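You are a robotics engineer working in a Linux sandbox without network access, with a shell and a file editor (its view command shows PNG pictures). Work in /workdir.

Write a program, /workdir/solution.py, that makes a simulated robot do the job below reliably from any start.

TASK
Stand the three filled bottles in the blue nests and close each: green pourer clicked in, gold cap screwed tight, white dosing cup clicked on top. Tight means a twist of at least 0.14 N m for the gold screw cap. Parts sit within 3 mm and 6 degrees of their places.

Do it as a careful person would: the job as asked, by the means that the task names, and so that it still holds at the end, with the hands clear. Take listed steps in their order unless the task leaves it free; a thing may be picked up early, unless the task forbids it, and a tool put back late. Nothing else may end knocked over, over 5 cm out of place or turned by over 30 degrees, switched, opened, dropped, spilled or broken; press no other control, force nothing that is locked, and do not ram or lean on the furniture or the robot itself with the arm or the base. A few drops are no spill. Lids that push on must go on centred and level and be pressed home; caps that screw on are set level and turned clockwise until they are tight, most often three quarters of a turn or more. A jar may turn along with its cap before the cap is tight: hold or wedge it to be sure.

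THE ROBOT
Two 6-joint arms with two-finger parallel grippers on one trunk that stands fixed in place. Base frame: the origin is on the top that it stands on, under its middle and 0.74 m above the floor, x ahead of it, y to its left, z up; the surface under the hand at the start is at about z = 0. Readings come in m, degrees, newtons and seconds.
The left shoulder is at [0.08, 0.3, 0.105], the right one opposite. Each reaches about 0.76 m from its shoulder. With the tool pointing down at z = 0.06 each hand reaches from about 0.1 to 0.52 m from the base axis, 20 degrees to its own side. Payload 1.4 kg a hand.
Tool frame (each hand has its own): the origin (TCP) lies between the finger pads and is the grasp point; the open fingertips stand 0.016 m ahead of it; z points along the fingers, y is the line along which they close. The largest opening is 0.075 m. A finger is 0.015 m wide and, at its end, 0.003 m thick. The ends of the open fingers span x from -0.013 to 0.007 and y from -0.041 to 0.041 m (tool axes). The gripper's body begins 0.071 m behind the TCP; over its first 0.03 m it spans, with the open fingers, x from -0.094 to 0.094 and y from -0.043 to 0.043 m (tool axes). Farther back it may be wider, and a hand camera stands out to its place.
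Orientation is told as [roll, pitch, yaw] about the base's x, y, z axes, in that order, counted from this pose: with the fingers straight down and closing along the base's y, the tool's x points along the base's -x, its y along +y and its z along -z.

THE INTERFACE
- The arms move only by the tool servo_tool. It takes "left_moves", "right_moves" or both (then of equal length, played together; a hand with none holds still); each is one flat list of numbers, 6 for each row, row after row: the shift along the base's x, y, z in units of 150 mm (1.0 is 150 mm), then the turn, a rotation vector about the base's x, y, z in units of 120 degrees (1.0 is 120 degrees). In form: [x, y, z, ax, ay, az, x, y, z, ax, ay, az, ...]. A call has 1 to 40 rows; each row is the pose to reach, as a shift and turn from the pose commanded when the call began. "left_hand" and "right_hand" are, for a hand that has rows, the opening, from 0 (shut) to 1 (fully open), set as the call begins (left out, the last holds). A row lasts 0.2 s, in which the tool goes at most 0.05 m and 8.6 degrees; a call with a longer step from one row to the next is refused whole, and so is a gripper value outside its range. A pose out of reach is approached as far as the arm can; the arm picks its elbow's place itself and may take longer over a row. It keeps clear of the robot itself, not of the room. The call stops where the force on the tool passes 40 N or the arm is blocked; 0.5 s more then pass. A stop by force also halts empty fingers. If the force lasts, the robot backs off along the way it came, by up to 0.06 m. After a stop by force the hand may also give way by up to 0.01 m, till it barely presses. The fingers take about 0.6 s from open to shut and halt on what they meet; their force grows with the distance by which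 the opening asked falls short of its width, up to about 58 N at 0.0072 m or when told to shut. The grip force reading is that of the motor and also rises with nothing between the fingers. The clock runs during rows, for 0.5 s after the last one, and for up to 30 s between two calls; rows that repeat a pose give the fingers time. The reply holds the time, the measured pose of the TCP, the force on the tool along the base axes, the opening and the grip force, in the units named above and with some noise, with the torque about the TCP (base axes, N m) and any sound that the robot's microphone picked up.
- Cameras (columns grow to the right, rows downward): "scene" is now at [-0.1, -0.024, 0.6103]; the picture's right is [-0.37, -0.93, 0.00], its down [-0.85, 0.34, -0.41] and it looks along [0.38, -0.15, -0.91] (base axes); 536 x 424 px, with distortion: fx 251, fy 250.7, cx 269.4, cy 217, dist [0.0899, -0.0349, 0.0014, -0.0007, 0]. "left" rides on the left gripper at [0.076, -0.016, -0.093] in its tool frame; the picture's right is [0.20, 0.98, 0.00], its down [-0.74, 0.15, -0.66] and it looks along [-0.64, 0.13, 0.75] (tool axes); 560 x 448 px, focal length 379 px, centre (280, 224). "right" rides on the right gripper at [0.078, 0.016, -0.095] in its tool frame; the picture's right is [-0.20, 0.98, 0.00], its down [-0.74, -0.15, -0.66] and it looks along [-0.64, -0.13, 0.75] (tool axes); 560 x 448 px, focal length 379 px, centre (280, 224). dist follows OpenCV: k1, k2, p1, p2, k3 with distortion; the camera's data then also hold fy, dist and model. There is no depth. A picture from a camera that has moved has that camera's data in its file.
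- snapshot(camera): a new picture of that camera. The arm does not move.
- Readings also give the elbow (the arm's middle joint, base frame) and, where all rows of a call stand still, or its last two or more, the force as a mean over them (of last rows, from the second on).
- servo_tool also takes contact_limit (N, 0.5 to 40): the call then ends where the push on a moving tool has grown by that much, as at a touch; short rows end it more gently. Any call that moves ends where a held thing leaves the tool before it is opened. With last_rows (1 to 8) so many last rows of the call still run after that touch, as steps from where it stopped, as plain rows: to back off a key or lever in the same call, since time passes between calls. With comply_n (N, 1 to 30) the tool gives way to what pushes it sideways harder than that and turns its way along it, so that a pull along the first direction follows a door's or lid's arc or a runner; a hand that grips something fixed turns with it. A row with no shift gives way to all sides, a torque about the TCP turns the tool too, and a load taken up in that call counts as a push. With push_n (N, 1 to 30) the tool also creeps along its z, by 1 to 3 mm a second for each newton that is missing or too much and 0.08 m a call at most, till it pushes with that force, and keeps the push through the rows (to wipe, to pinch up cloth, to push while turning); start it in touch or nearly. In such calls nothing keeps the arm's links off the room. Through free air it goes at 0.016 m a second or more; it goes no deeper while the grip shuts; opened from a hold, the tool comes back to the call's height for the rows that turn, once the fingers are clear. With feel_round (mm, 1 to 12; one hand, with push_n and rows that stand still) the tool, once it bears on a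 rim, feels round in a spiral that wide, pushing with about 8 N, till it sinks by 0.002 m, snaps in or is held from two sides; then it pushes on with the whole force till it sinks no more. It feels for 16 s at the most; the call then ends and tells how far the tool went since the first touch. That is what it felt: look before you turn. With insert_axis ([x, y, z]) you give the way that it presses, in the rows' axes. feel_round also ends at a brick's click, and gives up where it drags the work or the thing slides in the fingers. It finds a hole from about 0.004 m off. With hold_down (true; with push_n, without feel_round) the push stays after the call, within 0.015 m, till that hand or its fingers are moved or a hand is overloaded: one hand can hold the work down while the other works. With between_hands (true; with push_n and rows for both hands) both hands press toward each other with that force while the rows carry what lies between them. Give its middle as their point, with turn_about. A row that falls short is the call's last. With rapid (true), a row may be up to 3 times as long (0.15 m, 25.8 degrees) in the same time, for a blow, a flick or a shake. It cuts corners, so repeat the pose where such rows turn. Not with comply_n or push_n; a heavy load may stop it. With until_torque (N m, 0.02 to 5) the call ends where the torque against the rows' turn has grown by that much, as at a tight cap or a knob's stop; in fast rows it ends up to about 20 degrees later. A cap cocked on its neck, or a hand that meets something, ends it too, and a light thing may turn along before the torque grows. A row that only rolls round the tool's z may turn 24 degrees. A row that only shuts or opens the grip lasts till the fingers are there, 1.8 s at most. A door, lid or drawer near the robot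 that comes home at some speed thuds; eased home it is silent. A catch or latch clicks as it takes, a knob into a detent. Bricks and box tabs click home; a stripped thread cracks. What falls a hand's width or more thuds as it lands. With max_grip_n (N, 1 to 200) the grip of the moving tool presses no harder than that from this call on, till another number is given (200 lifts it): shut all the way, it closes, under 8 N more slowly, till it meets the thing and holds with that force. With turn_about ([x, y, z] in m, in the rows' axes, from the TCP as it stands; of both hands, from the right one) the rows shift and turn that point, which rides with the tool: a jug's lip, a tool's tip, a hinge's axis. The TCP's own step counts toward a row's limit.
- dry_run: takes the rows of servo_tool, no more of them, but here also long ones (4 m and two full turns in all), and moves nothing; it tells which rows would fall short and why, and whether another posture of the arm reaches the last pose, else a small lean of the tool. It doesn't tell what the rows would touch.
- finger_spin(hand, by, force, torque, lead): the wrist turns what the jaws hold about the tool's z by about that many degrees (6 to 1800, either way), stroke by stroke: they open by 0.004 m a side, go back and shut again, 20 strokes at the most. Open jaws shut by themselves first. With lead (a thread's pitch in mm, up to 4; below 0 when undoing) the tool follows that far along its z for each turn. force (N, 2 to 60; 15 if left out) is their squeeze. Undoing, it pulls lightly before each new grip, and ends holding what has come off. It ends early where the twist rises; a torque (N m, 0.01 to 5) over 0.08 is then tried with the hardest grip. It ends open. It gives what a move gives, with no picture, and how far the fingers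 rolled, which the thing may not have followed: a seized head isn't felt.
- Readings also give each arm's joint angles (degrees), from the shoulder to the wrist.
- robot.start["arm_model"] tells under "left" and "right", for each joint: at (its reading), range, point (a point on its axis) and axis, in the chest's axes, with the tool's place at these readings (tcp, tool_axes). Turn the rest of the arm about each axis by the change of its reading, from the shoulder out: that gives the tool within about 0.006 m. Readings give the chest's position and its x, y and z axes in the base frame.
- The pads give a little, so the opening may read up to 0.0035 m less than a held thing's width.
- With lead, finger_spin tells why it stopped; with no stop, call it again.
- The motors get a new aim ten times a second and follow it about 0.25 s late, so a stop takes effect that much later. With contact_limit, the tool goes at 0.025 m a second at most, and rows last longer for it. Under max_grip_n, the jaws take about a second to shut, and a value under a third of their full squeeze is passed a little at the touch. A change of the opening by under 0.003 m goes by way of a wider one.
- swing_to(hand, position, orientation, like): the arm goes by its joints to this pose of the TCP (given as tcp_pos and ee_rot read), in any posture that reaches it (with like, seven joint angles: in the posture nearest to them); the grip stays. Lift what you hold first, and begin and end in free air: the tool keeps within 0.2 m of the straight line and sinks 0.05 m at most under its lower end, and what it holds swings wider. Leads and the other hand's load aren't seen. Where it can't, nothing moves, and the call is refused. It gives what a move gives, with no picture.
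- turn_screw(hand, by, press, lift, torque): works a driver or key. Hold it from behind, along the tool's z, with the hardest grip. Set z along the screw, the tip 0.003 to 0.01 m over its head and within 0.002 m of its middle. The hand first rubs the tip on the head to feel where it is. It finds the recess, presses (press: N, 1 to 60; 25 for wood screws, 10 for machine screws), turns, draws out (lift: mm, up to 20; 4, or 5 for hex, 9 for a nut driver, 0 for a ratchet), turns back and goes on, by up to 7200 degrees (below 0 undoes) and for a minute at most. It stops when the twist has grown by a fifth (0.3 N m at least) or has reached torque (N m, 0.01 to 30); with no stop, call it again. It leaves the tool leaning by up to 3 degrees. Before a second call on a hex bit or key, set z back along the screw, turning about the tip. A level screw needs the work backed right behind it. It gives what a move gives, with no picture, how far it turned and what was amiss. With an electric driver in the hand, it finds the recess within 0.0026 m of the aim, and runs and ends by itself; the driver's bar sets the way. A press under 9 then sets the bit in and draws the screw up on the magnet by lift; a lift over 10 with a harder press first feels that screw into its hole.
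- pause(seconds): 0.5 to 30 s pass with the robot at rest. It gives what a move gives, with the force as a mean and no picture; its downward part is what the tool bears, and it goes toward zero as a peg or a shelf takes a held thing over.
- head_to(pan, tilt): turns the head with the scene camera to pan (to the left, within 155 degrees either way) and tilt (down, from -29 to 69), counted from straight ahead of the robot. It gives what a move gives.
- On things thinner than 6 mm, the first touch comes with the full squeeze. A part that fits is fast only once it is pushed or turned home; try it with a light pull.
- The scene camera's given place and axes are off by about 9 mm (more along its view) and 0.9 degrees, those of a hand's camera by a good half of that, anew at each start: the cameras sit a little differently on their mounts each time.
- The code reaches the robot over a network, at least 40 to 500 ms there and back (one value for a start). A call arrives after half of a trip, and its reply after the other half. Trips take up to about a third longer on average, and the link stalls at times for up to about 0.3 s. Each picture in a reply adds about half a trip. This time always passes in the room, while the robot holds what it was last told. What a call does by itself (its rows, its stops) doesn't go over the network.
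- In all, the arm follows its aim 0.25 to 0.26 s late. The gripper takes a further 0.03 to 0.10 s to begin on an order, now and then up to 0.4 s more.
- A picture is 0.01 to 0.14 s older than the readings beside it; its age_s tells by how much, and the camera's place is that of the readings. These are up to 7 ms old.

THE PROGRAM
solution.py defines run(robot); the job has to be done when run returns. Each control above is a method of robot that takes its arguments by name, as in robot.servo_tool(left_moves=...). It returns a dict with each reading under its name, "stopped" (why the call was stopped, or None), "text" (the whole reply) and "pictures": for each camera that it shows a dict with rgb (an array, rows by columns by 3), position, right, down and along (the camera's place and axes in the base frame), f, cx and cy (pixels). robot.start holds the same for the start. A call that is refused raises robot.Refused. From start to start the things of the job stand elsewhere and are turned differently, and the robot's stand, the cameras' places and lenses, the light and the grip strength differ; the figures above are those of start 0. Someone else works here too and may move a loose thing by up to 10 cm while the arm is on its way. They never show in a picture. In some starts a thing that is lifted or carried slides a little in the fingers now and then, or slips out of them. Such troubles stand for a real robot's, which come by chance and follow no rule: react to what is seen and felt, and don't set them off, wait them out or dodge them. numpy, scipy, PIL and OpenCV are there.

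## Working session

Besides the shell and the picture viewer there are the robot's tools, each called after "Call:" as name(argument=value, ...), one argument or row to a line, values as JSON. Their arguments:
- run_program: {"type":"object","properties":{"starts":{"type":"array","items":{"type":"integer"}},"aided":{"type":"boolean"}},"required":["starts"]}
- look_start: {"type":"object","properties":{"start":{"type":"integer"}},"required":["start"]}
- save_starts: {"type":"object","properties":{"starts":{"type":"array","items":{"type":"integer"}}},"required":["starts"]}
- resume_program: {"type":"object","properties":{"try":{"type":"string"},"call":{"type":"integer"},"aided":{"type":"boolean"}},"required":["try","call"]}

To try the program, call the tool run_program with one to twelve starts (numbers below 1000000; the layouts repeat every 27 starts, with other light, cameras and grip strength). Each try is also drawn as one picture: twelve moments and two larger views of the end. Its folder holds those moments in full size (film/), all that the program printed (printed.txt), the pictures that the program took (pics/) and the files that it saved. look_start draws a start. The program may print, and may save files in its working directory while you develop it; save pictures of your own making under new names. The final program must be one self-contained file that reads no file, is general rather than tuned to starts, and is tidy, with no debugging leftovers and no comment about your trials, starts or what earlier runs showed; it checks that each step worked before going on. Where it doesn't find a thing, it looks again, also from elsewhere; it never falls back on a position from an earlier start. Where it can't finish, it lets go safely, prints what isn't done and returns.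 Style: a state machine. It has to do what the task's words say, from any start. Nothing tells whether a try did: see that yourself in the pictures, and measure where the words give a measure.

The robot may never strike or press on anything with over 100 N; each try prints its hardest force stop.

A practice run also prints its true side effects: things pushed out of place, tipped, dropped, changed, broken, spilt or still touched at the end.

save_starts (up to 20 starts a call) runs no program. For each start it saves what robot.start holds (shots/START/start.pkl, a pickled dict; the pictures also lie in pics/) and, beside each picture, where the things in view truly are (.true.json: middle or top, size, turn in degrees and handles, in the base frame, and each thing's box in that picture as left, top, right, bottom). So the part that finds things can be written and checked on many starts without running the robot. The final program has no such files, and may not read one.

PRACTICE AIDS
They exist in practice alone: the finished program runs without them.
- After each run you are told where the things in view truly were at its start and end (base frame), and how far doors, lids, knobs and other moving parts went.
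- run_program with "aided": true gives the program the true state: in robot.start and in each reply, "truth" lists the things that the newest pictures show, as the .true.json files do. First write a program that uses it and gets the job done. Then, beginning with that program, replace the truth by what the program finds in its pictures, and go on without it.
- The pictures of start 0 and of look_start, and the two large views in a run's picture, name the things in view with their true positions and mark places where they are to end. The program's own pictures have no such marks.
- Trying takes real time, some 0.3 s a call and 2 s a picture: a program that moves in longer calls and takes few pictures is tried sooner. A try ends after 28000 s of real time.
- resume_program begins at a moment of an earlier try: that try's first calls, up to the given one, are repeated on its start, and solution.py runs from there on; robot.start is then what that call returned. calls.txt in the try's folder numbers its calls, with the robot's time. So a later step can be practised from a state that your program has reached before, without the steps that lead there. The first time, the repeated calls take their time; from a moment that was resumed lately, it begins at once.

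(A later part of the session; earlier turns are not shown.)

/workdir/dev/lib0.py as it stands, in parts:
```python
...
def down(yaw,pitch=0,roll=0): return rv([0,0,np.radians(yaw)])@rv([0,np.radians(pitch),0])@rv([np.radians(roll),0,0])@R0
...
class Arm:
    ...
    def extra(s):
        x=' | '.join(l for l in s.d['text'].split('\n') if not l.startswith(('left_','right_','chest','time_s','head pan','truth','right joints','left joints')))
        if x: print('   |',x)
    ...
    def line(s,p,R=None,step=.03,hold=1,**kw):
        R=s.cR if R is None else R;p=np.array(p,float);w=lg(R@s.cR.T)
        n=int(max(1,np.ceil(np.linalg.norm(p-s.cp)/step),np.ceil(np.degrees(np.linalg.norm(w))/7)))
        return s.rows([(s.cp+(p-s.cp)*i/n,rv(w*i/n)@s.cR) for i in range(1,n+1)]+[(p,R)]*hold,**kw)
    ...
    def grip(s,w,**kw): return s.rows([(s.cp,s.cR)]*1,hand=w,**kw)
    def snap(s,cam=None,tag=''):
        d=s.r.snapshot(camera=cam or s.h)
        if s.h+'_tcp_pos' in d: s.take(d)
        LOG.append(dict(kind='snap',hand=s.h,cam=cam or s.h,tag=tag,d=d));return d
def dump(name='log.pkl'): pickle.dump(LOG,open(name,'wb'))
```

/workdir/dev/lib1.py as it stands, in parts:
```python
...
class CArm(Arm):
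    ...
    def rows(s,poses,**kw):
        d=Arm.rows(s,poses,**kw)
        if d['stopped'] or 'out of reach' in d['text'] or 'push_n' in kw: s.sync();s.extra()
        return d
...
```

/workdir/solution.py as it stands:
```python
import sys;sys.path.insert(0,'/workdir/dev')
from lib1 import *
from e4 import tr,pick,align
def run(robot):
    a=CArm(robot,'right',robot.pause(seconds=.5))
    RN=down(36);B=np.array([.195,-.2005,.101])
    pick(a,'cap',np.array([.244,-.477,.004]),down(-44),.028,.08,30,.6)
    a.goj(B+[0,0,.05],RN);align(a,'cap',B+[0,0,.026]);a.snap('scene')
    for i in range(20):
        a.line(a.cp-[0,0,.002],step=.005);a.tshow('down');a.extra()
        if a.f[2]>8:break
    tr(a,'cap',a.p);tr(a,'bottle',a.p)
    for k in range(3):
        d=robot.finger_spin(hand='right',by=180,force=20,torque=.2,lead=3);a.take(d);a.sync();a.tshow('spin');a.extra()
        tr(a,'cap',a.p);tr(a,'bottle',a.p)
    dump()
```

Call:
resume_program(
  try="010_start0",
  call=106,
  aided=true,
)

```text
start 0: the program ran to its end; ended at 272 s after 39 calls; force stops 0; side effects: cl cap0 is still touched; picture: runs/011_start0/film.png
truly, at the start (base frame, m): filled amber bottle middle [0.254, 0.073, 0.047], turned -89.0 degrees; filled amber bottle middle [0.192, 0.159, 0.047], turned -102.0 degrees; filled amber bottle middle [0.096, 0.071, 0.047], turned -64.0 degrees; green pourer middle [0.178, -0.485, 0.013], turned -173.0 degrees; gold screw cap middle [0.244, -0.477, 0.016], turned -173.0 degrees; white dosing cup middle [0.309, -0.469, 0.017], turned -173.0 degrees; green pourer middle [0.186, -0.55, 0.013], turned -173.0 degrees; gold screw cap middle [0.252, -0.543, 0.016], turned -173.0 degrees; white dosing cup middle [0.317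, -0.535, 0.017], turned -173.0 degrees; green pourer middle [0.194, -0.616, 0.013], turned -173.0 degrees; gold screw cap middle [0.26, -0.608, 0.016], turned -173.0 degrees; white dosing cup middle [0.325, -0.6, 0.017], turned -173.0 degrees; grey closure tray middle [0.252, -0.543, 0.006], turned -83.0 degrees
truly, at the end (base frame, m): filled amber bottle middle [0.254, 0.073, 0.047], turned -89.0 degrees; filled amber bottle middle [0.192, 0.159, 0.047], turned -102.0 degrees; filled amber bottle middle [0.196, -0.198, 0.055], turned 158.0 degrees; gold screw cap middle [0.198, -0.195, 0.106], turned 151.0 degrees; white dosing cup middle [0.309, -0.469, 0.017], turned -173.0 degrees; green pourer middle [0.186, -0.55, 0.013], turned -173.0 degrees; gold screw cap middle [0.252, -0.543, 0.016], turned -173.0 degrees; white dosing cup middle [0.317, -0.535, 0.017], turned -173.0 degrees; green pourer middle [0.194, -0.616, 0.013], turned -173.0 degrees; gold screw cap middle [0.26, -0.608, 0.016], turned -173.0 degrees; white dosing cup middle [0.325, -0.6, 0.017], turned -173.0 degrees; leaflet middle [0.437, -0.156, 0.133], turned -84.0 degrees; grey closure tray middle [0.252, -0.543, 0.006], turned -83.0 degrees
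-0.3  0.6  0.4] T=[0.01, 0.05, -0.02] op=0.0266 g=27.5 stop=None
down true=[ 198.6 -202.9  138. ] z=[-0.     0.005 -1.   ] c-p=[-0.5  0.4 -3. ] F=[-0.5  0.6  0.2] T=[-0.01, 0.01, 0.01] op=0.0266 g=27.3 stop=None
down true=[ 198.6 -202.8  135.5] z=[-0.     0.005 -1.   ] c-p=[-0.5  0.3 -2.5] F=[-0.2  0.7  1.3] T=[-0.06, 0.06, -0.03] op=0.0266 g=28.0 stop=None
down true=[ 198.  -203.2  133.1] z=[-0.003  0.003 -1.   ] c-p=[ 0.1  0.7 -2.1] F=[0.5 0.6 1. ] T=[0.01, 0.01, 0.0] op=0.0266 g=27.8 stop=None
down true=[ 198.1 -203.   132.1] z=[-0.003  0.003 -1.   ] c-p=[-0.   0.5 -3.1] F=[-1.2  0.5  0.7] T=[-0.02, -0.04, 0.0] op=0.0266 g=27.3 stop=None
down true=[ 198.4 -203.2  129.3] z=[-0.003  0.003 -1.   ] c-p=[-0.3  0.7 -2.3] F=[-0.1  1.2  0.9] T=[0.0, 0.02, 0.0] op=0.0266 g=28.1 stop=None
down true=[ 197.9 -203.3  127.3] z=[-0.003  0.003 -1.   ] c-p=[ 0.2  0.8 -2.3] F=[ 0.7  0.6 -0.2] T=[-0.07, 0.03, -0.01] op=0.0266 g=27.9 stop=None
down true=[ 197.7 -202.5  127.2] z=[-0.003  0.003 -1.   ] c-p=[ 0.4  0.  -4.2] F=[-0.3  0.7  3.8] T=[-0.01, 0.05, 0.01] op=0.0266 g=27.5 stop=None
down true=[ 198. -203.  127.] z=[-0.003  0.003 -1.   ] c-p=[ 0.1  0.5 -6. ] F=[1.1 2.2 6.6] T=[0.0, 0.0, -0.02] op=0.0266 g=27.4 stop=None
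down true=[ 197.9 -202.8  127. ] z=[-0.003  0.003 -1.   ] c-p=[ 0.2  0.3 -8. ] F=[1.1 1.  8.1] T=[0.02, 0.02, 0.01] op=0.0266 g=27.8 stop=None
  truth cap [0.196, -0.201, 0.113] -95.0 2 [0.101, 0.126]
  truth bottle [0.195, -0.2, 0.055] -112.0 0 [0.008, 0.101]
spin true=[ 198.1 -205.3  110.6] z=[-0.007  0.023 -1.   ] c-p=[0. 0. 0.] F=[ 0.  -0.9  0.1] T=[0.0, 0.02, 0.0] op=0.0746 g=0.3 stop=None
   | fingers rolled: 113.0 | strokes: 5
  truth cap [0.196, -0.2, 0.106] 155.0 0 [0.094, 0.118]
  truth bottle [0.196, -0.2, 0.055] 160.0 0 [0.008, 0.101]
spin true=[ 198.  -216.6  106.3] z=[-0.013  0.022 -1.   ] c-p=[0. 0. 0.] F=[-0.5 -0.5 -0.1] T=[0.02, -0.01, 0.02] op=0.0 g=0.1 stop=the grip shut on nothing
   | fingers rolled: 0.0 | strokes: 0 | stopped: the grip shut on nothing
  truth cap [0.198, -0.195, 0.106] 151.0 4 [0.094, 0.119]
  truth bottle [0.196, -0.198, 0.055] 158.0 4 [0.008, 0.103]
spin true=[ 198.  -216.6  106.2] z=[-0.013  0.022 -1.   ] c-p=[0. 0. 0.] F=[-0.1 -1.3  1. ] T=[0.06, 0.01, 0.0] op=0.0 g=0.1 stop=the jaws are shut, and hold nothing
   | fingers rolled: 0.0 | strokes: 0 | stopped: the jaws are shut, and hold nothing
  truth cap [0.198, -0.195, 0.106] 151.0 4 [0.094, 0.119]
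  truth bottle [0.196, -0.198, 0.055] 158.0 4 [0.008, 0.103]
```

```bash
cd /workdir; cat runs/011_start0/printed.txt | cut -c1-330 | head -70
```

```text
  locate  cap size [ 245.  -478.2    2.7] plane [ 244.6 -477.6    4. ] q 0.92 in tool [-2.3 -1.9 83.3]
  locate  cap size [ 245.  -478.8    2.4] plane [ 244.4 -477.9    4. ] q 0.72 in tool [ 0.6 -0.9 45.8]
   fine [-0.2  0.1 -3.7] [0.4 0.  0. ]
   fine [-1.3  0.7  0.7] [-0.1 -0.2  0. ]
gripped true=[ 244.  -477.3   30.3] z=[-0.002  0.005 -1.   ] c-p=[-1.   0.2 -1.4] F=[-0.6 -0.2 -0.9] T=[0.02, 0.02, -0.01] op=0.0266 g=28.0 stop=None
  truth cap [0.195, -0.199, 0.138] -95.0 2 [0.125, 0.151]
  truth cap [0.192, -0.2, 0.128] -95.0 2 [0.115, 0.14]
  truth cap [0.195, -0.2, 0.127] -94.0 2 [0.115, 0.14]
down true=[ 197.4 -202.4  139.4] z=[-0.     0.005 -1.   ] c-p=[ 0.7 -0.1 -2.4] F=[-0.3  0.6  0.4] T=[0.01, 0.05, -0.02] op=0.0266 g=27.5 stop=None
down true=[ 198.6 -202.9  138. ] z=[-0.     0.005 -1.   ] c-p=[-0.5  0.4 -3. ] F=[-0.5  0.6  0.2] T=[-0.01, 0.01, 0.01] op=0.0266 g=27.3 stop=None
down true=[ 198.6 -202.8  135.5] z=[-0.     0.005 -1.   ] c-p=[-0.5  0.3 -2.5] F=[-0.2  0.7  1.3] T=[-0.06, 0.06, -0.03] op=0.0266 g=28.0 stop=None
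down true=[ 198.  -203.2  133.1] z=[-0.003  0.003 -1.   ] c-p=[ 0.1  0.7 -2.1] F=[0.5 0.6 1. ] T=[0.01, 0.01, 0.0] op=0.0266 g=27.8 stop=None
down true=[ 198.1 -203.   132.1] z=[-0.003  0.003 -1.   ] c-p=[-0.   0.5 -3.1] F=[-1.2  0.5  0.7] T=[-0.02, -0.04, 0.0] op=0.0266 g=27.3 stop=None
down true=[ 198.4 -203.2  129.3] z=[-0.003  0.003 -1.   ] c-p=[-0.3  0.7 -2.3] F=[-0.1  1.2  0.9] T=[0.0, 0.02, 0.0] op=0.0266 g=28.1 stop=None
down true=[ 197.9 -203.3  127.3] z=[-0.003  0.003 -1.   ] c-p=[ 0.2  0.8 -2.3] F=[ 0.7  0.6 -0.2] T=[-0.07, 0.03, -0.01] op=0.0266 g=27.9 stop=None
down true=[ 197.7 -202.5  127.2] z=[-0.003  0.003 -1.   ] c-p=[ 0.4  0.  -4.2] F=[-0.3  0.7  3.8] T=[-0.01, 0.05, 0.01] op=0.0266 g=27.5 stop=None
down true=[ 198. -203.  127.] z=[-0.003  0.003 -1.   ] c-p=[ 0.1  0.5 -6. ] F=[1.1 2.2 6.6] T=[0.0, 0.0, -0.02] op=0.0266 g=27.4 stop=None
down true=[ 197.9 -202.8  127. ] z=[-0.003  0.003 -1.   ] c-p=[ 0.2  0.3 -8. ] F=[1.1 1.  8.1] T=[0.02, 0.02, 0.01] op=0.0266 g=27.8 stop=None
  truth cap [0.196, -0.201, 0.113] -95.0 2 [0.101, 0.126]
  truth bottle [0.195, -0.2, 0.055] -112.0 0 [0.008, 0.101]
spin true=[ 198.1 -205.3  110.6] z=[-0.007  0.023 -1.   ] c-p=[0. 0. 0.] F=[ 0.  -0.9  0.1] T=[0.0, 0.02, 0.0] op=0.0746 g=0.3 stop=None
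   | fingers rolled: 113.0 | strokes: 5
  truth cap [0.196, -0.2, 0.106] 155.0 0 [0.094, 0.118]
  truth bottle [0.196, -0.2, 0.055] 160.0 0 [0.008, 0.101]
spin true=[ 198.  -216.6  106.3] z=[-0.013  0.022 -1.   ] c-p=[0. 0. 0.] F=[-0.5 -0.5 -0.1] T=[0.02, -0.01, 0.02] op=0.0 g=0.1 stop=the grip shut on nothing
   | fingers rolled: 0.0 | strokes: 0 | stopped: the grip shut on nothing
  truth cap [0.198, -0.195, 0.106] 151.0 4 [0.094, 0.119]
  truth bottle [0.196, -0.198, 0.055] 158.0 4 [0.008, 0.103]
spin true=[ 198.  -216.6  106.2] z=[-0.013  0.022 -1.   ] c-p=[0. 0. 0.] F=[-0.1 -1.3  1. ] T=[0.06, 0.01, 0.0] op=0.0 g=0.1 stop=the jaws are shut, and hold nothing
   | fingers rolled: 0.0 | strokes: 0 | stopped: the jaws are shut, and hold nothing
  truth cap [0.198, -0.195, 0.106] 151.0 4 [0.094, 0.119]
  truth bottle [0.196, -0.198, 0.055] 158.0 4 [0.008, 0.103]
```

```bash
cd /workdir; sed -n '106,150p' runs/011_start0/calls.txt | tr '\n' ';'
cat > dev/e5.py <<'E'
import sys;sys.path.insert(0,'/workdir/dev')
from lib1 import *
from e4 import tr,pick,align
def st(a,tag):
    t=a.snap()['truth'];t=t['things'] if isinstance(t,dict) else t
    g=lambda w:min((x for x in t if w in x['name']),key=lambda x:np.linalg.norm(np.array(x['centre'])-a.p))
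    c,b=g('cap'),g('bottle');d=a.d
    print(tag,'p',(a.p*1e3).round(1),'rot',d['right_ee_rot'],'c-p',((a.cp-a.p)*1e3).round(1),'F',a.f,'T',d['right_wrist_torque'],'cap',c['centre'],c['yaw'],c['tilt'],'bot',b['centre'][:2],b['yaw'],b['tilt'],'rel',(b['yaw']-c['yaw'])%360,d['stopped'] or '');a.extra()
def run(robot):
    a=CArm(robot,'right',robot.pause(seconds=.5));a.cp[2]-=.008
    a.grip(0,max_grip_n=200);st(a,'grip')
    for i in range(6):
        a.line(a.cp,rv([0,0,np.radians(-15)])@a.cR);st(a,'turn')
    for k in range(3):
        a.line(a.cp+[0,0,a.p[2]-a.cp[2]]);a.grip(.55);a.line(a.cp,down(36+90));st(a,'back');a.grip(0);a.grip(0)
        a.line(a.cp-[0,0,.022]);st(a,'press')
        for i in range(6):
            a.line(a.cp,rv([0,0,np.radians(-30)])@a.cR);st(a,'turn')
    dump()
E
cp dev/e5.py solution.py
```

```text
106 112.9 s snapshot;107 114.0 s pause;108 119.6 s servo_tool;109 119.6 s snapshot;110 120.8 s servo_tool;111 120.9 s snapshot;112 121.9 s servo_tool;113 122.9 s servo_tool;114 123.8 s servo_tool;115 125.4 s servo_tool;116 126.2 s servo_tool;117 127.7 s servo_tool;118 133.3 s servo_tool;119 133.3 s snapshot;120 134.3 s servo_tool;121 134.4 s snapshot;122 135.4 s servo_tool;123 135.4 s snapshot;124 135.5 s snapshot;125 136.5 s servo_tool;126 137.5 s servo_tool;127 138.4 s servo_tool;128 139.4 s servo_tool;129 140.3 s servo_tool;130 141.3 s servo_tool;131 142.3 s servo_tool;132 143.2 s servo_tool;133 144.2 s servo_tool;134 145.2 s servo_tool;135 145.2 s snapshot;136 145.3 s snapshot;137 219.3 s finger_spin;138 219.4 s snapshot;139 219.5 s snapshot;140 269.3 s finger_spin;141 269.3 s snapshot;142 269.4 s snapshot;143 271.5 s finger_spin;144 271.6 s snapshot;145 271.7 s snapshot;
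```

Call:
resume_program(
  try="011_start0",
  call=136,
  aided=true,
)

```text
start 0: the program ran to its end; ended at 190 s after 75 calls; force stops 0; side effects: none; picture: runs/012_start0/film.png
truly, at the start (base frame, m): filled amber bottle middle [0.254, 0.073, 0.047], turned -89.0 degrees; filled amber bottle middle [0.192, 0.159, 0.047], turned -102.0 degrees; filled amber bottle middle [0.096, 0.071, 0.047], turned -64.0 degrees; green pourer middle [0.178, -0.485, 0.013], turned -173.0 degrees; gold screw cap middle [0.244, -0.477, 0.016], turned -173.0 degrees; white dosing cup middle [0.309, -0.469, 0.017], turned -173.0 degrees; green pourer middle [0.186, -0.55, 0.013], turned -173.0 degrees; gold screw cap middle [0.252, -0.543, 0.016], turned -173.0 degrees; white dosing cup middle [0.317, -0.535, 0.017], turned -173.0 degrees; green pourer middle [0.194, -0.616, 0.013], turned -173.0 degrees; gold screw cap middle [0.26, -0.608, 0.016], turned -173.0 degrees; white dosing cup middle [0.325, -0.6, 0.017], turned -173.0 degrees; grey closure tray middle [0.252, -0.543, 0.006], turned -83.0 degrees
truly, at the end (base frame, m): filled amber bottle middle [0.254, 0.073, 0.047], turned -89.0 degrees; filled amber bottle middle [0.192, 0.159, 0.047], turned -102.0 degrees; filled amber bottle middle [0.196, -0.199, 0.055], turned -178.0 degrees; gold screw cap middle [0.196, -0.199, 0.106], turned 177.0 degrees; white dosing cup middle [0.309, -0.469, 0.017], turned -173.0 degrees; green pourer middle [0.186, -0.55, 0.013], turned -173.0 degrees; gold screw cap middle [0.252, -0.543, 0.016], turned -173.0 degrees; leaflet middle [0.437, -0.156, 0.133], turned -84.0 degrees; grey closure tray middle [0.252, -0.543, 0.006], turned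 -83.0 degrees
houlder); short by 0.001 m and 6.0 degrees)
   | right hand out of reach, approached as far as the arm can: row 1 (row 1: joint 6 at its end (1 is at the shoulder); short by 0.001 m and 5.0 degrees)
turn p [ 197.4 -225.2   52.8] rot [-2.2, 0.8, -105.3] c-p [0. 0. 0.] F [0.1 0.  0.5] T [-0.05, 0.09, 0.01] cap [0.195, -0.199, 0.106] 176.0 0 bot [0.195, -0.199] -179.0 0 rel 5.0 
   | right hand out of reach, approached as far as the arm can: row 1 (row 1: joint 6 at its end (1 is at the shoulder); short by 0.001 m and 5.0 degrees)
   | right hand out of reach, approached as far as the arm can: row 1 (row 1: joint 6 at its end (1 is at the shoulder); short by 0.001 m and 5.0 degrees)
turn p [ 197.5 -225.5   53. ] rot [-2.4, 1.4, -106.1] c-p [0. 0. 0.] F [0.5 0.2 0.1] T [-0.08, 0.05, -0.01] cap [0.195, -0.199, 0.106] 176.0 0 bot [0.195, -0.199] -179.0 0 rel 5.0 
   | right hand out of reach, approached as far as the arm can: row 1 (row 1: joint 6 at its end (1 is at the shoulder); short by 0.001 m and 5.0 degrees)
   | right hand out of reach, approached as far as the arm can: row 1 (row 1: joint 6 at its end (1 is at the shoulder); short by 0.001 m and 5.0 degrees)
turn p [ 201.6 -225.7   53.5] rot [-2.0, 2.0, -106.8] c-p [0. 0. 0.] F [ 0.5 -0.2 -1.6] T [0.03, -0.05, 0.0] cap [0.196, -0.199, 0.106] 177.0 0 bot [0.196, -0.199] -178.0 0 rel 5.0 
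   | right hand out of reach, approached as far as the arm can: row 1 (row 1: joint 6 at its end (1 is at the shoulder); short by 0.001 m and 5.0 degrees)
   | right hand out of reach, approached as far as the arm can: row 1 (row 1: joint 6 at its end (1 is at the shoulder); short by 0.001 m and 5.0 degrees)
turn p [ 201.9 -225.9   53.1] rot [-1.7, 2.3, -107.2] c-p [0. 0. 0.] F [2.7 0.7 1. ] T [-0.07, 0.06, 0.07] cap [0.196, -0.199, 0.106] 177.0 0 bot [0.196, -0.199] -178.0 0 rel 5.0 
   | right hand out of reach, approached as far as the arm can: row 1 (row 1: joint 6 at its end (1 is at the shoulder); short by 0.001 m and 5.0 degrees)
   | right hand out of reach, approached as far as the arm can: row 1 (row 1: joint 6 at its end (1 is at the shoulder); short by 0.001 m and 5.0 degrees)
turn p [ 202.4 -226.6   53. ] rot [-1.7, 2.3, -107.8] c-p [0. 0. 0.] F [ 0.6 -0.4 -0.8] T [-0.04, 0.04, 0.03] cap [0.196, -0.199, 0.106] 177.0 0 bot [0.196, -0.199] -178.0 0 rel 5.0 
   | right hand out of reach, approached as far as the arm can: row 1 (row 1: joint 6 at its end (1 is at the shoulder); short by 0.001 m and 5.0 degrees)
```

```bash
cd /workdir; cat runs/012_start0/printed.txt | cut -c1-330 | head -70
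```

```text
grip p [ 195.9 -202.6  125.9] rot [0.0, 0.0, 34.9] c-p [ 0.5  0.2 -7.5] F [ 0.4 -0.2  6.2] T [0.02, 0.05, 0.05] cap [0.195, -0.201, 0.113] -95.0 2 bot [0.195, -0.2] -112.0 0 rel 343.0 
turn p [ 195.8 -201.9  119.8] rot [-0.2, 1.1, 20.4] c-p [ 0.6 -0.5 -1.4] F [ 0.8  0.3 -0.1] T [0.0, 0.04, 0.0] cap [0.195, -0.2, 0.107] -109.0 2 bot [0.195, -0.201] -112.0 0 rel 357.0 
turn p [ 196.2 -200.3  119.2] rot [-0.2, 1.0, 5.4] c-p [ 0.2 -2.1 -0.8] F [ 0.7  0.6 -1.4] T [0.07, -0.01, 0.04] cap [0.195, -0.198, 0.106] -124.0 1 bot [0.195, -0.199] -125.0 1 rel 359.0 
turn p [ 196.9 -200.8  119. ] rot [-0.1, 1.0, -9.6] c-p [-0.5 -1.6 -0.6] F [-1.   0.6 -0.3] T [0.02, 0.05, 0.02] cap [0.195, -0.199, 0.106] -139.0 1 bot [0.195, -0.2] -140.0 1 rel 359.0 
turn p [ 197.6 -201.4  118.8] rot [-0.2, 0.8, -24.7] c-p [-1.2 -1.  -0.4] F [1.9 1.2 0.9] T [0.05, 0.06, 0.08] cap [0.195, -0.199, 0.106] -154.0 1 bot [0.196, -0.2] -155.0 1 rel 359.0 
turn p [ 197.4 -200.9  118.8] rot [-0.4, 0.7, -39.6] c-p [-1.  -1.5 -0.4] F [1.6 0.3 0. ] T [0.07, 0.03, 0.01] cap [0.195, -0.199, 0.106] -169.0 1 bot [0.195, -0.2] -170.0 1 rel 359.0 
turn p [ 197.4 -201.4  118.6] rot [-0.4, 0.6, -54.7] c-p [-1.  -1.  -0.2] F [ 2.6  0.  -0.2] T [0.07, -0.02, 0.05] cap [0.195, -0.2, 0.106] 176.0 0 bot [0.195, -0.2] 175.0 0 rel 359.0 
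   | right hand out of reach, approached as far as the arm can: row 7 (row 7: joint 6 at its end (1 is at the shoulder); short by 0.001 m and 7.0 degrees)
back p [ 199.6 -201.9  120.7] rot [0.0, 0.6, -96.4] c-p [0. 0. 0.] F [ 0.5 -0.3 -0.4] T [0.01, -0.02, 0.0] cap [0.196, -0.2, 0.106] 176.0 0 bot [0.196, -0.2] 175.0 0 rel 359.0 
   | right hand out of reach, approached as far as the arm can: row 7 (row 7: joint 6 at its end (1 is at the shoulder); short by 0.001 m and 7.0 degrees)
press p [ 197.4 -200.8  117.7] rot [0.6, 1.7, -96.4] c-p [  2.2  -1.1 -19. ] F [-1.7 -3.1 20.5] T [-0.27, 0.21, 0.03] cap [0.195, -0.199, 0.106] 175.0 0 bot [0.195, -0.199] 174.0 0 rel 359.0 
   | right hand out of reach, approached as far as the arm can: row 1 (row 1: joint 6 at its end (1 is at the shoulder); short by 0.001 m and 6.0 degrees)
turn p [ 197.2 -201.3  117.7] rot [0.7, 2.0, -96.5] c-p [0. 0. 0.] F [-2.3 -1.7 18.7] T [-0.29, 0.28, 0.02] cap [0.195, -0.199, 0.106] 175.0 1 bot [0.195, -0.199] 174.0 0 rel 359.0 
   | right hand out of reach, approached as far as the arm can: row 1 (row 1: joint 6 at its end (1 is at the shoulder); short by 0.001 m and 6.0 degrees)
   | right hand out of reach, approached as far as the arm can: row 1 (row 1: joint 6 at its end (1 is at the shoulder); short by 0.001 m and 5.0 degrees)
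turn p [ 197.5 -201.6  117.7] rot [0.7, 2.7, -97.2] c-p [0. 0. 0.] F [-1.9 -2.  18.2] T [-0.26, 0.32, 0.05] cap [0.195, -0.199, 0.106] 174.0 1 bot [0.195, -0.199] 174.0 0 rel 0.0 
   | right hand out of reach, approached as far as the arm can: row 1 (row 1: joint 6 at its end (1 is at the shoulder); short by 0.001 m and 5.0 degrees)
   | right hand out of reach, approached as far as the arm can: row 1 (row 1: joint 6 at its end (1 is at the shoulder); short by 0.001 m and 5.0 degrees)
turn p [ 197.9 -202.2  117.4] rot [0.4, 3.0, -98.0] c-p [0. 0. 0.] F [-0.5 -1.4 17.8] T [-0.26, 0.28, 0.02] cap [0.195, -0.199, 0.106] 173.0 0 bot [0.195, -0.199] 174.0 0 rel 1.0 
   | right hand out of reach, approached as far as the arm can: row 1 (row 1: joint 6 at its end (1 is at the shoulder); short by 0.001 m and 5.0 degrees)
   | right hand out of reach, approached as far as the arm can: row 1 (row 1: joint 6 at its end (1 is at the shoulder); short by 0.001 m and 5.0 degrees)
turn p [ 198.  -202.3  117.4] rot [0.3, 3.7, -98.4] c-p [0. 0. 0.] F [-2.9 -1.5 16.7] T [-0.23, 0.23, 0.01] cap [0.195, -0.199, 0.106] 173.0 0 bot [0.195, -0.199] 174.0 0 rel 1.0 
   | right hand out of reach, approached as far as the arm can: row 1 (row 1: joint 6 at its end (1 is at the shoulder); short by 0.001 m and 5.0 degrees)
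   | right hand out of reach, approached as far as the arm can: row 1 (row 1: joint 6 at its end (1 is at the shoulder); short by 0.001 m and 5.0 degrees)
turn p [ 198.  -202.5  117.3] rot [0.2, 4.0, -98.9] c-p [0. 0. 0.] F [-1.1 -1.2 17. ] T [-0.24, 0.28, -0.01] cap [0.195, -0.199, 0.106] 172.0 0 bot [0.195, -0.199] 174.0 0 rel 2.0 
   | right hand out of reach, approached as far as the arm can: row 1 (row 1: joint 6 at its end (1 is at the shoulder); short by 0.001 m and 5.0 degrees)
   | right hand out of reach, approached as far as the arm can: row 1 (row 1: joint 6 at its end (1 is at the shoulder); short by 0.001 m and 5.0 degrees)
turn p [ 198.3 -202.9  117.6] rot [0.0, 4.2, -99.1] c-p [0. 0. 0.] F [-2.3 -1.3 16.8] T [-0.19, 0.2, 0.01] cap [0.195, -0.2, 0.106] 172.0 0 bot [0.196, -0.2] 174.0 0 rel 2.0 
   | right hand out of reach, approached as far as the arm can: row 1 (row 1: joint 6 at its end (1 is at the shoulder); short by 0.001 m and 5.0 degrees)
   | right hand out of reach, approached as far as the arm can: row 1 (row 1: joint 6 at its end (1 is at the shoulder); short by 0.002 m and 6.0 degrees)
back p [ 196.5 -209.6  100. ] rot [-1.8, 2.0, -100.4] c-p [0. 0. 0.] F [-0.9 -0.5  1.2] T [0.04, 0.08, -0.03] cap [0.195, -0.2, 0.106] 172.0 0 bot [0.195, -0.2] 174.0 0 rel 2.0 
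   | right hand out of reach, approached as far as the arm can: row 1 (row 1: joint 6 at its end (1 is at the shoulder); short by 0.002 m and 6.0 degrees)
press p [ 196.1 -209.4   97.2] rot [-0.6, 2.7, -100.1] c-p [  0.4  -0.2 -19.2] F [-3.2 -4.1 20.6] T [0.04, 0.18, 0.02] cap [0.195, -0.198, 0.106] 172.0 1 bot [0.195, -0.199] 174.0 1 rel 2.0 
   | right hand out of reach, approached as far as the arm can: row 1 (row 1: joint 6 at its end (1 is at the shoulder); short by 0.001 m and 6.0 degrees)
turn p [ 195.8 -209.4   97. ] rot [-0.6, 3.1, -100.5] c-p [0. 0. 0.] F [-3.1 -5.1 19.5] T [0.09, 0.17, -0.03] cap [0.195, -0.198, 0.106] 172.0 1 bot [0.195, -0.199] 174.0 1 rel 2.0 
   | right hand out of reach, approached as far as the arm can: row 1 (row 1: joint 6 at its end (1 is at the shoulder); short by 0.001 m and 6.0 degrees)
   | right hand out of reach, approached as far as the arm can: row 1 (row 1: joint 6 at its end (1 is at the shoulder); short by 0.001 m and 5.0 degrees)
turn p [ 196.  -210.    96.9] rot [-0.7, 3.3, -101.1] c-p [0. 0. 0.] F [-2.2 -4.  19.8] T [0.03, 0.2, -0.01] cap [0.195, -0.198, 0.106] 171.0 1 bot [0.195, -0.199] 174.0 1 rel 3.0 
   | right hand out of reach, approached as far as the arm can: row 1 (row 1: joint 6 at its end (1 is at the shoulder); short by 0.001 m and 5.0 degrees)
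   | right hand out of reach, approached as far as the arm can: row 1 (row 1: joint 6 at its end (1 is at the shoulder); short by 0.002 m and 5.0 degrees)
turn p [ 196.2 -210.3   96.8] rot [-1.0, 3.6, -101.6] c-p [0. 0. 0.] F [-3.8 -3.5 19.7] T [-0.01, 0.06, 0.04] cap [0.196, -0.199, 0.106] 171.0 1 bot [0.196, -0.199] 174.0 1 rel 3.0 
   | right hand out of reach, approached as far as the arm can: row 1 (row 1: joint 6 at its end (1 is at the shoulder); short by 0.002 m and 5.0 degrees)
   | right hand out of reach, approached as far as the arm can: row 1 (row 1: joint 6 at its end (1 is at the shoulder); short by 0.001 m and 5.0 degrees)
turn p [ 196.6 -211.2   97. ] rot [-1.1, 3.7, -101.9] c-p [0. 0. 0.] F [-4.2 -3.5 19.2] T [0.03, 0.1, 0.03] cap [0.196, -0.199, 0.106] 171.0 1 bot [0.196, -0.199] 174.0 1 rel 3.0 
   | right hand out of reach, approached as far as the arm can: row 1 (row 1: joint 6 at its end (1 is at the shoulder); short by 0.001 m and 5.0 degrees)
   | right hand out of reach, approached as far as the arm can: row 1 (row 1: joint 6 at its end (1 is at the shoulder); short by 0.002 m and 5.0 degrees)
turn p [ 196.5 -211.3   96.8] rot [-1.3, 4.3, -102.5] c-p [0. 0. 0.] F [-2.2 -2.3 18.5] T [0.01, 0.05, 0.05] cap [0.196, -0.199, 0.106] 170.0 0 bot [0.196, -0.199] 174.0 1 rel 4.0 
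   | right hand out of reach, approached as far as the arm can: row 1 (row 1: joint 6 at its end (1 is at the shoulder); short by 0.002 m and 5.0 degrees)
   | right hand out of reach, approached as far as the arm can: row 1 (row 1: joint 6 at its end (1 is at the shoulder); short by 0.001 m and 5.0 degrees)
turn p [ 196.8 -211.7   96.4] rot [-1.4, 4.8, -103.0] c-p [0. 0. 0.] F [-6.  -0.6 16.7] T [0.0, 0.01, -0.05] cap [0.196, -0.199, 0.106] 170.0 0 bot [0.196, -0.199] 174.0 1 rel 4.0 
   | right hand out of reach, approached as far as the arm can: row 1 (row 1: joint 6 at its end (1 is at the shoulder); short by 0.001 m and 5.0 degrees)
   | right hand out of reach, approached as far as the arm can: row 1 (row 1: joint 6 at its end (1 is at the shoulder); short by 0.001 m and 6.0 degrees)
back p [ 197.7 -218.    77.8] rot [-2.2, 2.1, -104.0] c-p [0. 0. 0.] F [-1.   0.5  1.1] T [0.0, 0.09, 0.02] cap [0.195, -0.2, 0.106] 170.0 0 bot [0.195, -0.2] 174.0 0 rel 4.0 
   | right hand out of reach, approached as far as the arm can: row 1 (row 1: joint 6 at its end (1 is at the shoulder); short by 0.001 m and 6.0 degrees)
press p [ 197.  -224.6   53.8] rot [-2.2, 0.2, -104.5] c-p [0.7 6.6 2. ] F [-2.2 -0.4  2.3] T [-0.04, 0.08, 0.04] cap [0.195, -0.199, 0.106] 176.0 0 bot [0.195, -0.199] -180.0 0 rel 4.0 
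   | right hand out of reach, approached as far as the arm can: row 1 (row 1: joint 6 at its end (1 is at the shoulder); short by 0.001 m and 6.0 degrees)
turn p [ 196.8 -224.5   53.7] rot [-2.2, 0.1, -104.4] c-p [0. 0. 0.] F [-1.2  0.2  1.6] T [-0.05, 0.08, 0.02] cap [0.195, -0.199, 0.106] 176.0 0 bot [0.195, -0.199] -180.0 0 rel 4.0 
   | right hand out of reach, approached as far as the arm can: row 1 (row 1: joint 6 at its end (1 is at the shoulder); short by 0.001 m and 6.0 degrees)
   | right hand out of reach, approached as far as the arm can: row 1 (row 1: joint 6 at its end (1 is at the shoulder); short by 0.001 m and 5.0 degrees)
turn p [ 197.4 -225.2   52.8] rot [-2.2, 0.8, -105.3] c-p [0. 0. 0.] F [0.1 0.  0.5] T [-0.05, 0.09, 0.01] cap [0.195, -0.199, 0.106] 176.0 0 bot [0.195, -0.199] -179.0 0 rel 5.0 
   | right hand out of reach, approached as far as the arm can: row 1 (row 1: joint 6 at its end (1 is at the shoulder); short by 0.001 m and 5.0 degrees)
   | right hand out of reach, approached as far as the arm can: row 1 (row 1: joint 6 at its end (1 is at the shoulder); short by 0.001 m and 5.0 degrees)
turn p [ 197.5 -225.5   53. ] rot [-2.4, 1.4, -106.1] c-p [0. 0. 0.] F [0.5 0.2 0.1] T [-0.08, 0.05, -0.01] cap [0.195, -0.199, 0.106] 176.0 0 bot [0.195, -0.199] -179.0 0 rel 5.0 
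   | right hand out of reach, approached as far as the arm can: row 1 (row 1: joint 6 at its end (1 is at the shoulder); short by 0.001 m and 5.0 degrees)
   | right hand out of reach, approached as far as the arm can: row 1 (row 1: joint 6 at its end (1 is at the shoulder); short by 0.001 m and 5.0 degrees)
turn p [ 201.6 -225.7   53.5] rot [-2.0, 2.0, -106.8] c-p [0. 0. 0.] F [ 0.5 -0.2 -1.6] T [0.03, -0.05, 0.0] cap [0.196, -0.199, 0.106] 177.0 0 bot [0.196, -0.199] -178.0 0 rel 5.0 
   | right hand out of reach, approached as far as the arm can: row 1 (row 1: joint 6 at its end (1 is at the shoulder); short by 0.001 m and 5.0 degrees)
   | right hand out of reach, approached as far as the arm can: row 1 (row 1: joint 6 at its end (1 is at the shoulder); short by 0.001 m and 5.0 degrees)
turn p [ 201.9 -225.9   53.1] rot [-1.7, 2.3, -107.2] c-p [0. 0. 0.] F [2.7 0.7 1. ] T [-0.07, 0.06, 0.07] cap [0.196, -0.199, 0.106] 177.0 0 bot [0.196, -0.199] -178.0 0 rel 5.0 
   | right hand out of reach, approached as far as the arm can: row 1 (row 1: joint 6 at its end (1 is at the shoulder); short by 0.001 m and 5.0 degrees)
```

```bash
cd /workdir; sed -n '136,156p' runs/012_start0/calls.txt | tr '\n' ';'
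cat > dev/e5.py <<'E'
import sys;sys.path.insert(0,'/workdir/dev')
from lib1 import *
from e4 import tr,pick,align
def st(a,tag):
    t=a.snap()['truth'];t=t['things'] if isinstance(t,dict) else t
    g=lambda w:min((x for x in t if w in x['name']),key=lambda x:np.linalg.norm(np.array(x['centre'])-a.p))
    c,b=g('cap'),g('bottle');d=a.d
    print(tag,(a.p*1e3).round(1),d['right_ee_rot'],'c-p',((a.cp-a.p)*1e3).round(1),round(np.degrees(lg(a.cR@a.R.T)[2]),1),'F',a.f,'T',d['right_wrist_torque'],'cap',c['centre'],c['tilt'],'bot',b['yaw'],b['tilt'],'rel',(b['yaw']-c['yaw'])%360,d['stopped'] or '');a.extra()
def roll(a,deg,step=12,**kw):
    n=int(np.ceil(abs(deg)/step));return a.rows([(a.cp,rv([0,0,np.radians(deg*i/n)])@a.cR) for i in list(range(1,n+1))+[n]],**kw)
def run(robot):
    a=CArm(robot,'right',robot.pause(seconds=.5));a.cR=down(-55)
    for k in range(4):
        a.line(a.cp+[0,0,a.p[2]-a.cp[2]]);a.grip(.55);roll(a,180,20);st(a,'back');a.grip(0);a.grip(0)
        a.line(a.cp-[0,0,.022]);st(a,'press')
        for i in range(6):
            roll(a,-30);st(a,'turn')
    dump()
E
cp dev/e5.py solution.py
```

```text
136 145.3 s snapshot;137 146.4 s pause;138 147.7 s servo_tool;139 147.7 s snapshot;140 149.1 s servo_tool;141 149.2 s snapshot;142 150.6 s servo_tool;143 150.6 s snapshot;144 152.0 s servo_tool;145 152.1 s snapshot;146 153.5 s servo_tool;147 153.5 s snapshot;148 154.9 s servo_tool;149 155.0 s snapshot;150 156.4 s servo_tool;151 156.4 s snapshot;152 157.4 s servo_tool;153 158.4 s servo_tool;154 160.3 s servo_tool;155 160.4 s snapshot;156 161.4 s servo_tool;
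```

Call:
resume_program(
  try="012_start0",
  call=151,
  aided=true,
)

```text
start 0: the program ran to its end; ended at 222 s after 81 calls; force stops 0; side effects: cl cap0 is still touched; picture: runs/013_start0/film.png
truly, at the start (base frame, m): filled amber bottle middle [0.254, 0.073, 0.047], turned -89.0 degrees; filled amber bottle middle [0.192, 0.159, 0.047], turned -102.0 degrees; filled amber bottle middle [0.096, 0.071, 0.047], turned -64.0 degrees; green pourer middle [0.178, -0.485, 0.013], turned -173.0 degrees; gold screw cap middle [0.244, -0.477, 0.016], turned -173.0 degrees; white dosing cup middle [0.309, -0.469, 0.017], turned -173.0 degrees; green pourer middle [0.186, -0.55, 0.013], turned -173.0 degrees; gold screw cap middle [0.252, -0.543, 0.016], turned -173.0 degrees; white dosing cup middle [0.317, -0.535, 0.017], turned -173.0 degrees; green pourer middle [0.194, -0.616, 0.013], turned -173.0 degrees; gold screw cap middle [0.26, -0.608, 0.016], turned -173.0 degrees; white dosing cup middle [0.325, -0.6, 0.017], turned -173.0 degrees; grey closure tray middle [0.252, -0.543, 0.006], turned -83.0 degrees
truly, at the end (base frame, m): filled amber bottle middle [0.254, 0.073, 0.047], turned -89.0 degrees; filled amber bottle middle [0.192, 0.159, 0.047], turned -102.0 degrees; filled amber bottle middle [0.194, -0.2, 0.055], turned -24.0 degrees; gold screw cap middle [0.194, -0.201, 0.102], turned 173.0 degrees; white dosing cup middle [0.309, -0.469, 0.017], turned -173.0 degrees; green pourer middle [0.186, -0.55, 0.013], turned -173.0 degrees; gold screw cap middle [0.252, -0.543, 0.016], turned -173.0 degrees; white dosing cup middle [0.317, -0.535, 0.017], turned -173.0 degrees; green pourer middle [0.194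, -0.616, 0.013], turned -173.0 degrees; gold screw cap middle [0.26, -0.608, 0.016], turned -173.0 degrees; white dosing cup middle [0.325, -0.6, 0.017], turned -173.0 degrees; leaflet middle [0.437, -0.156, 0.133], turned -84.0 degrees; grey closure tray middle [0.252, -0.543, 0.006], turned -83.0 degrees
6.0 
press [ 194.7 -204.1  110.4] [-0.7, 0.6, 125.0] c-p [  2.6   2.4 -20.6] -0.0 F [-1.1  1.6 23.2] T [-0.01, 0.53, -0.02] cap [0.195, -0.201, 0.103] 1 bot 167.0 1 rel 356.0 
turn [ 193.8 -204.6  109.9] [-1.0, 0.2, 95.6] c-p [  3.5   2.9 -20.1] -0.6 F [-2.7  2.3 20.8] T [-0.05, 0.37, 0.06] cap [0.193, -0.202, 0.103] 2 bot 167.0 2 rel 25.0 
turn [ 193.7 -204.3  110.4] [-0.6, -0.4, 65.8] c-p [  3.6   2.6 -20.6] -0.8 F [-1.1  1.3 19.9] T [-0.13, 0.2, 0.07] cap [0.193, -0.203, 0.103] 3 bot 167.0 2 rel 55.0 
turn [ 193.8 -203.7  110.9] [0.0, -0.4, 35.4] c-p [  3.5   2.  -21.1] -0.4 F [-0.4 -0.1 19.2] T [-0.1, 0.1, 0.01] cap [0.193, -0.202, 0.102] 3 bot 166.0 2 rel 84.0 
turn [ 194.8 -202.4  110.7] [0.5, 0.0, 5.8] c-p [  2.5   0.7 -20.9] -0.8 F [ 2.6 -1.3 19.7] T [-0.17, 0.1, 0.03] cap [0.193, -0.201, 0.102] 2 bot 166.0 2 rel 114.0 
turn [ 194.7 -202.1  110.1] [1.0, 0.1, -24.5] c-p [  2.6   0.4 -20.3] -0.5 F [ 0.6 -1.6 21.4] T [-0.27, 0.1, 0.04] cap [0.192, -0.201, 0.102] 2 bot 166.0 2 rel 144.0 
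turn [ 194.7 -202.2  108.9] [1.0, 0.6, -53.9] c-p [  2.6   0.5 -19.1] -1.1 F [ 1.  -1.8 21.1] T [-0.35, 0.22, 0.04] cap [0.192, -0.2, 0.102] 2 bot 152.0 2 rel 159.0 
back [ 199.4 -201.   110. ] [-0.6, 0.2, 124.8] c-p [-2.1 -0.7 -1.1] 0.2 F [0.7 1.4 0.3] T [0.06, -0.06, -0.03] cap [0.195, -0.2, 0.101] 0 bot 151.0 0 rel 159.0 
press [ 194.6 -204.2  108.2] [-0.4, 0.6, 124.8] c-p [  2.7   2.5 -21.3] 0.2 F [-0.2  1.  20.7] T [-0.1, 0.53, 0.01] cap [0.194, -0.201, 0.101] 1 bot 151.0 1 rel 159.0 
turn [ 194.  -204.7  107.3] [-0.5, 0.6, 96.2] c-p [  3.3   3.  -20.4] -1.2 F [-3.1  0.6 20.3] T [0.02, 0.4, 0.08] cap [0.194, -0.202, 0.102] 2 bot 126.0 2 rel 163.0 
turn [ 193.5 -204.5  108.3] [-0.4, -0.2, 66.3] c-p [  3.8   2.8 -21.4] -1.3 F [-2.5  1.4 20.7] T [-0.08, 0.23, 0.07] cap [0.193, -0.203, 0.102] 2 bot 96.0 2 rel 163.0 
turn [ 193.4 -203.7  108.8] [-0.2, -0.6, 36.1] c-p [  3.9   2.  -21.9] -1.1 F [-0.3  0.9 20.6] T [-0.08, 0.19, 0.14] cap [0.192, -0.202, 0.102] 3 bot 66.0 2 rel 163.0 
turn [ 194.8 -202.8  108.7] [0.8, -0.5, 6.0] c-p [  2.5   1.1 -21.8] -1.0 F [ 1.5  1.8 21.8] T [-0.3, 0.09, 0.1] cap [0.193, -0.202, 0.102] 2 bot 36.0 2 rel 163.0 
turn [ 195.4 -202.5  107.9] [0.9, 0.0, -23.8] c-p [  1.9   0.8 -21. ] -1.2 F [ 1.8 -1.7 20.9] T [-0.31, 0.13, 0.1] cap [0.194, -0.202, 0.102] 2 bot 6.0 1 rel 163.0 
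turn [ 195.6 -202.6  107. ] [0.9, 0.8, -53.9] c-p [  1.7   0.9 -20.1] -1.1 F [-0.1 -2.4 22. ] T [-0.48, 0.12, 0.1] cap [0.194, -0.201, 0.102] 2 bot -24.0 2 rel 163.0
```

```bash
cd /workdir; cat runs/013_start0/printed.txt | cut -c1-230 | head -22
```

```text
back [ 198.4 -200.9  119.5] [-0.2, 0.3, 124.9] c-p [-1.1 -0.8 -0.6] 0.1 F [-0.1  0.7 -0.4] T [0.04, -0.01, 0.0] cap [0.196, -0.2, 0.106] 0 bot 175.0 0 rel 359.0 
press [ 194.3 -203.9  117.3] [-1.2, 0.3, 124.8] c-p [  3.    2.2 -20.4] 0.2 F [-0.9  0.9 20. ] T [-0.15, 0.49, -0.04] cap [0.195, -0.201, 0.106] 1 bot 172.0 1 rel 359.0 
turn [ 194.1 -204.6  116.8] [-1.2, -0.1, 95.4] c-p [  3.2   2.9 -19.9] -0.4 F [-2.3  1.3 20.2] T [-0.08, 0.35, 0.08] cap [0.194, -0.203, 0.106] 2 bot 172.0 2 rel 28.0 
turn [ 194.1 -203.9  117.2] [-0.8, -0.5, 65.5] c-p [  3.2   2.2 -20.3] -0.5 F [-1.1  2.7 21.2] T [-0.04, 0.17, 0.06] cap [0.193, -0.203, 0.106] 2 bot 172.0 2 rel 58.0 
turn [ 194.5 -203.5  117.7] [-0.3, -0.9, 35.5] c-p [  2.8   1.8 -20.8] -0.5 F [ 0.8  1.3 20.3] T [-0.14, 0.17, 0.01] cap [0.193, -0.203, 0.105] 2 bot 172.0 2 rel 88.0 
turn [ 195.1 -202.8  117.4] [0.3, -0.7, 5.7] c-p [  2.2   1.1 -20.5] -0.7 F [ 2.1  0.3 20.2] T [-0.2, 0.08, 0.04] cap [0.193, -0.202, 0.105] 2 bot 172.0 2 rel 118.0 
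turn [ 194.9 -202.5  116.9] [0.5, -0.4, -24.3] c-p [  2.4   0.8 -20. ] -0.7 F [ 1.3 -0.7 19.6] T [-0.32, 0.13, 0.04] cap [0.193, -0.201, 0.105] 2 bot 171.0 2 rel 147.0 
turn [ 194.7 -203.4  115.4] [0.4, 0.5, -54.1] c-p [  2.6   1.7 -18.5] -0.9 F [ 0.8 -2.4 19.3] T [-0.39, 0.13, 0.03] cap [0.192, -0.201, 0.105] 2 bot 172.0 2 rel 178.0 
back [ 198.6 -200.1  116. ] [-0.6, 0.2, 124.7] c-p [-1.3 -1.6 -0.6] 0.3 F [-0.6  0.6  0.6] T [0.04, -0.01, 0.0] cap [0.195, -0.2, 0.104] 0 bot 170.0 0 rel 178.0 
press [ 195.2 -204.4  114. ] [-0.7, 0.4, 124.8] c-p [  2.1   2.7 -20.6] 0.2 F [-2.1  2.2 21.7] T [-0.2, 0.35, 0.03] cap [0.195, -0.202, 0.104] 1 bot 169.0 1 rel 177.0 
turn [ 194.2 -205.   113.3] [-1.0, 0.1, 95.8] c-p [  3.1   3.3 -19.9] -0.8 F [-4.3  2.8 19.1] T [-0.14, 0.26, 0.05] cap [0.194, -0.203, 0.104] 2 bot 169.0 2 rel 206.0 
turn [ 194.1 -204.4  114. ] [-0.6, -0.2, 65.6] c-p [  3.2   2.7 -20.6] -0.6 F [-1.4  1.6 19.8] T [-0.04, 0.11, 0.05] cap [0.193, -0.203, 0.104] 3 bot 168.0 3 rel 235.0 
turn [ 193.9 -203.9  114.3] [-0.3, -0.5, 35.8] c-p [  3.4   2.2 -20.9] -0.8 F [-0.4  1.3 20.1] T [-0.14, 0.1, 0.04] cap [0.192, -0.203, 0.104] 3 bot 168.0 3 rel 265.0 
turn [ 194.1 -203.8  114. ] [0.5, -0.1, 5.7] c-p [  3.2   2.1 -20.6] -0.7 F [ 1.8  0.5 20.7] T [-0.23, 0.09, 0.04] cap [0.191, -0.203, 0.104] 3 bot 168.0 3 rel 295.0 
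turn [ 193.6 -202.6  113.5] [0.6, 0.3, -24.4] c-p [  3.7   0.9 -20.1] -0.6 F [ 0.6 -2.  20.3] T [-0.29, 0.14, 0.03] cap [0.191, -0.201, 0.104] 3 bot 168.0 3 rel 326.0 
turn [ 193.8 -202.7  111.8] [0.3, 1.1, -54.6] c-p [  3.5   1.  -18.4] -0.4 F [-1.  -1.2 17.6] T [-0.31, 0.18, -0.06] cap [0.191, -0.2, 0.103] 3 bot 168.0 3 rel 356.0 
back [ 198.9 -201.2  111.9] [-0.3, 0.1, 124.6] c-p [-1.6 -0.5 -0.1] 0.4 F [1.3 2.2 2.1] T [-0.11, -0.01, -0.04] cap [0.195, -0.2, 0.103] 0 bot 167.0 0 rel 356.0 
press [ 194.7 -204.1  110.4] [-0.7, 0.6, 125.0] c-p [  2.6   2.4 -20.6] -0.0 F [-1.1  1.6 23.2] T [-0.01, 0.53, -0.02] cap [0.195, -0.201, 0.103] 1 bot 167.0 1 rel 356.0 
turn [ 193.8 -204.6  109.9] [-1.0, 0.2, 95.6] c-p [  3.5   2.9 -20.1] -0.6 F [-2.7  2.3 20.8] T [-0.05, 0.37, 0.06] cap [0.193, -0.202, 0.103] 2 bot 167.0 2 rel 25.0 
turn [ 193.7 -204.3  110.4] [-0.6, -0.4, 65.8] c-p [  3.6   2.6 -20.6] -0.8 F [-1.1  1.3 19.9] T [-0.13, 0.2, 0.07] cap [0.193, -0.203, 0.103] 3 bot 167.0 2 rel 55.0 
turn [ 193.8 -203.7  110.9] [0.0, -0.4, 35.4] c-p [  3.5   2.  -21.1] -0.4 F [-0.4 -0.1 19.2] T [-0.1, 0.1, 0.01] cap [0.193, -0.202, 0.102] 3 bot 166.0 2 rel 84.0 
turn [ 194.8 -202.4  110.7] [0.5, 0.0, 5.8] c-p [  2.5   0.7 -20.9] -0.8 F [ 2.6 -1.3 19.7] T [-0.17, 0.1, 0.03] cap [0.193, -0.201, 0.102] 2 bot 166.0 2 rel 114.0 
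```

```bash
cd /workdir; tail -3 runs/013_start0/calls.txt | tr '\n' ';'
python3 - <<'E'
s=open('/workdir/dev/e5.py').read()
s=s[:s.index('def run')]+'''def run(robot):
    a=CArm(robot,'right',robot.pause(seconds=.5));a.cR=down(-55);a.cp=a.cp+[.0017,.0009,-.0201];H=a.cp+[0,0,.021]
    for press,side in ((.012,(0,.006)),(.012,(0,.012)),(.012,(.012,0)),(.033,(0,0)),(.025,(0,.018))):
        a.line(H);a.grip(.55);roll(a,36+30-np.degrees(np.arctan2(-a.cR[0,1],a.cR[1,1])),20);a.grip(0);a.grip(0);st(a,'back')
        a.line(H+np.r_[side,-press]);st(a,'press')
        for i in range(4):
            roll(a,-15);st(a,'turn')
    dump()
'''
open('/workdir/dev/e5.py','w').write(s)
E
cp dev/e5.py solution.py
```

```text
230 220.9 s snapshot;231 222.3 s servo_tool;232 222.3 s snapshot;
```

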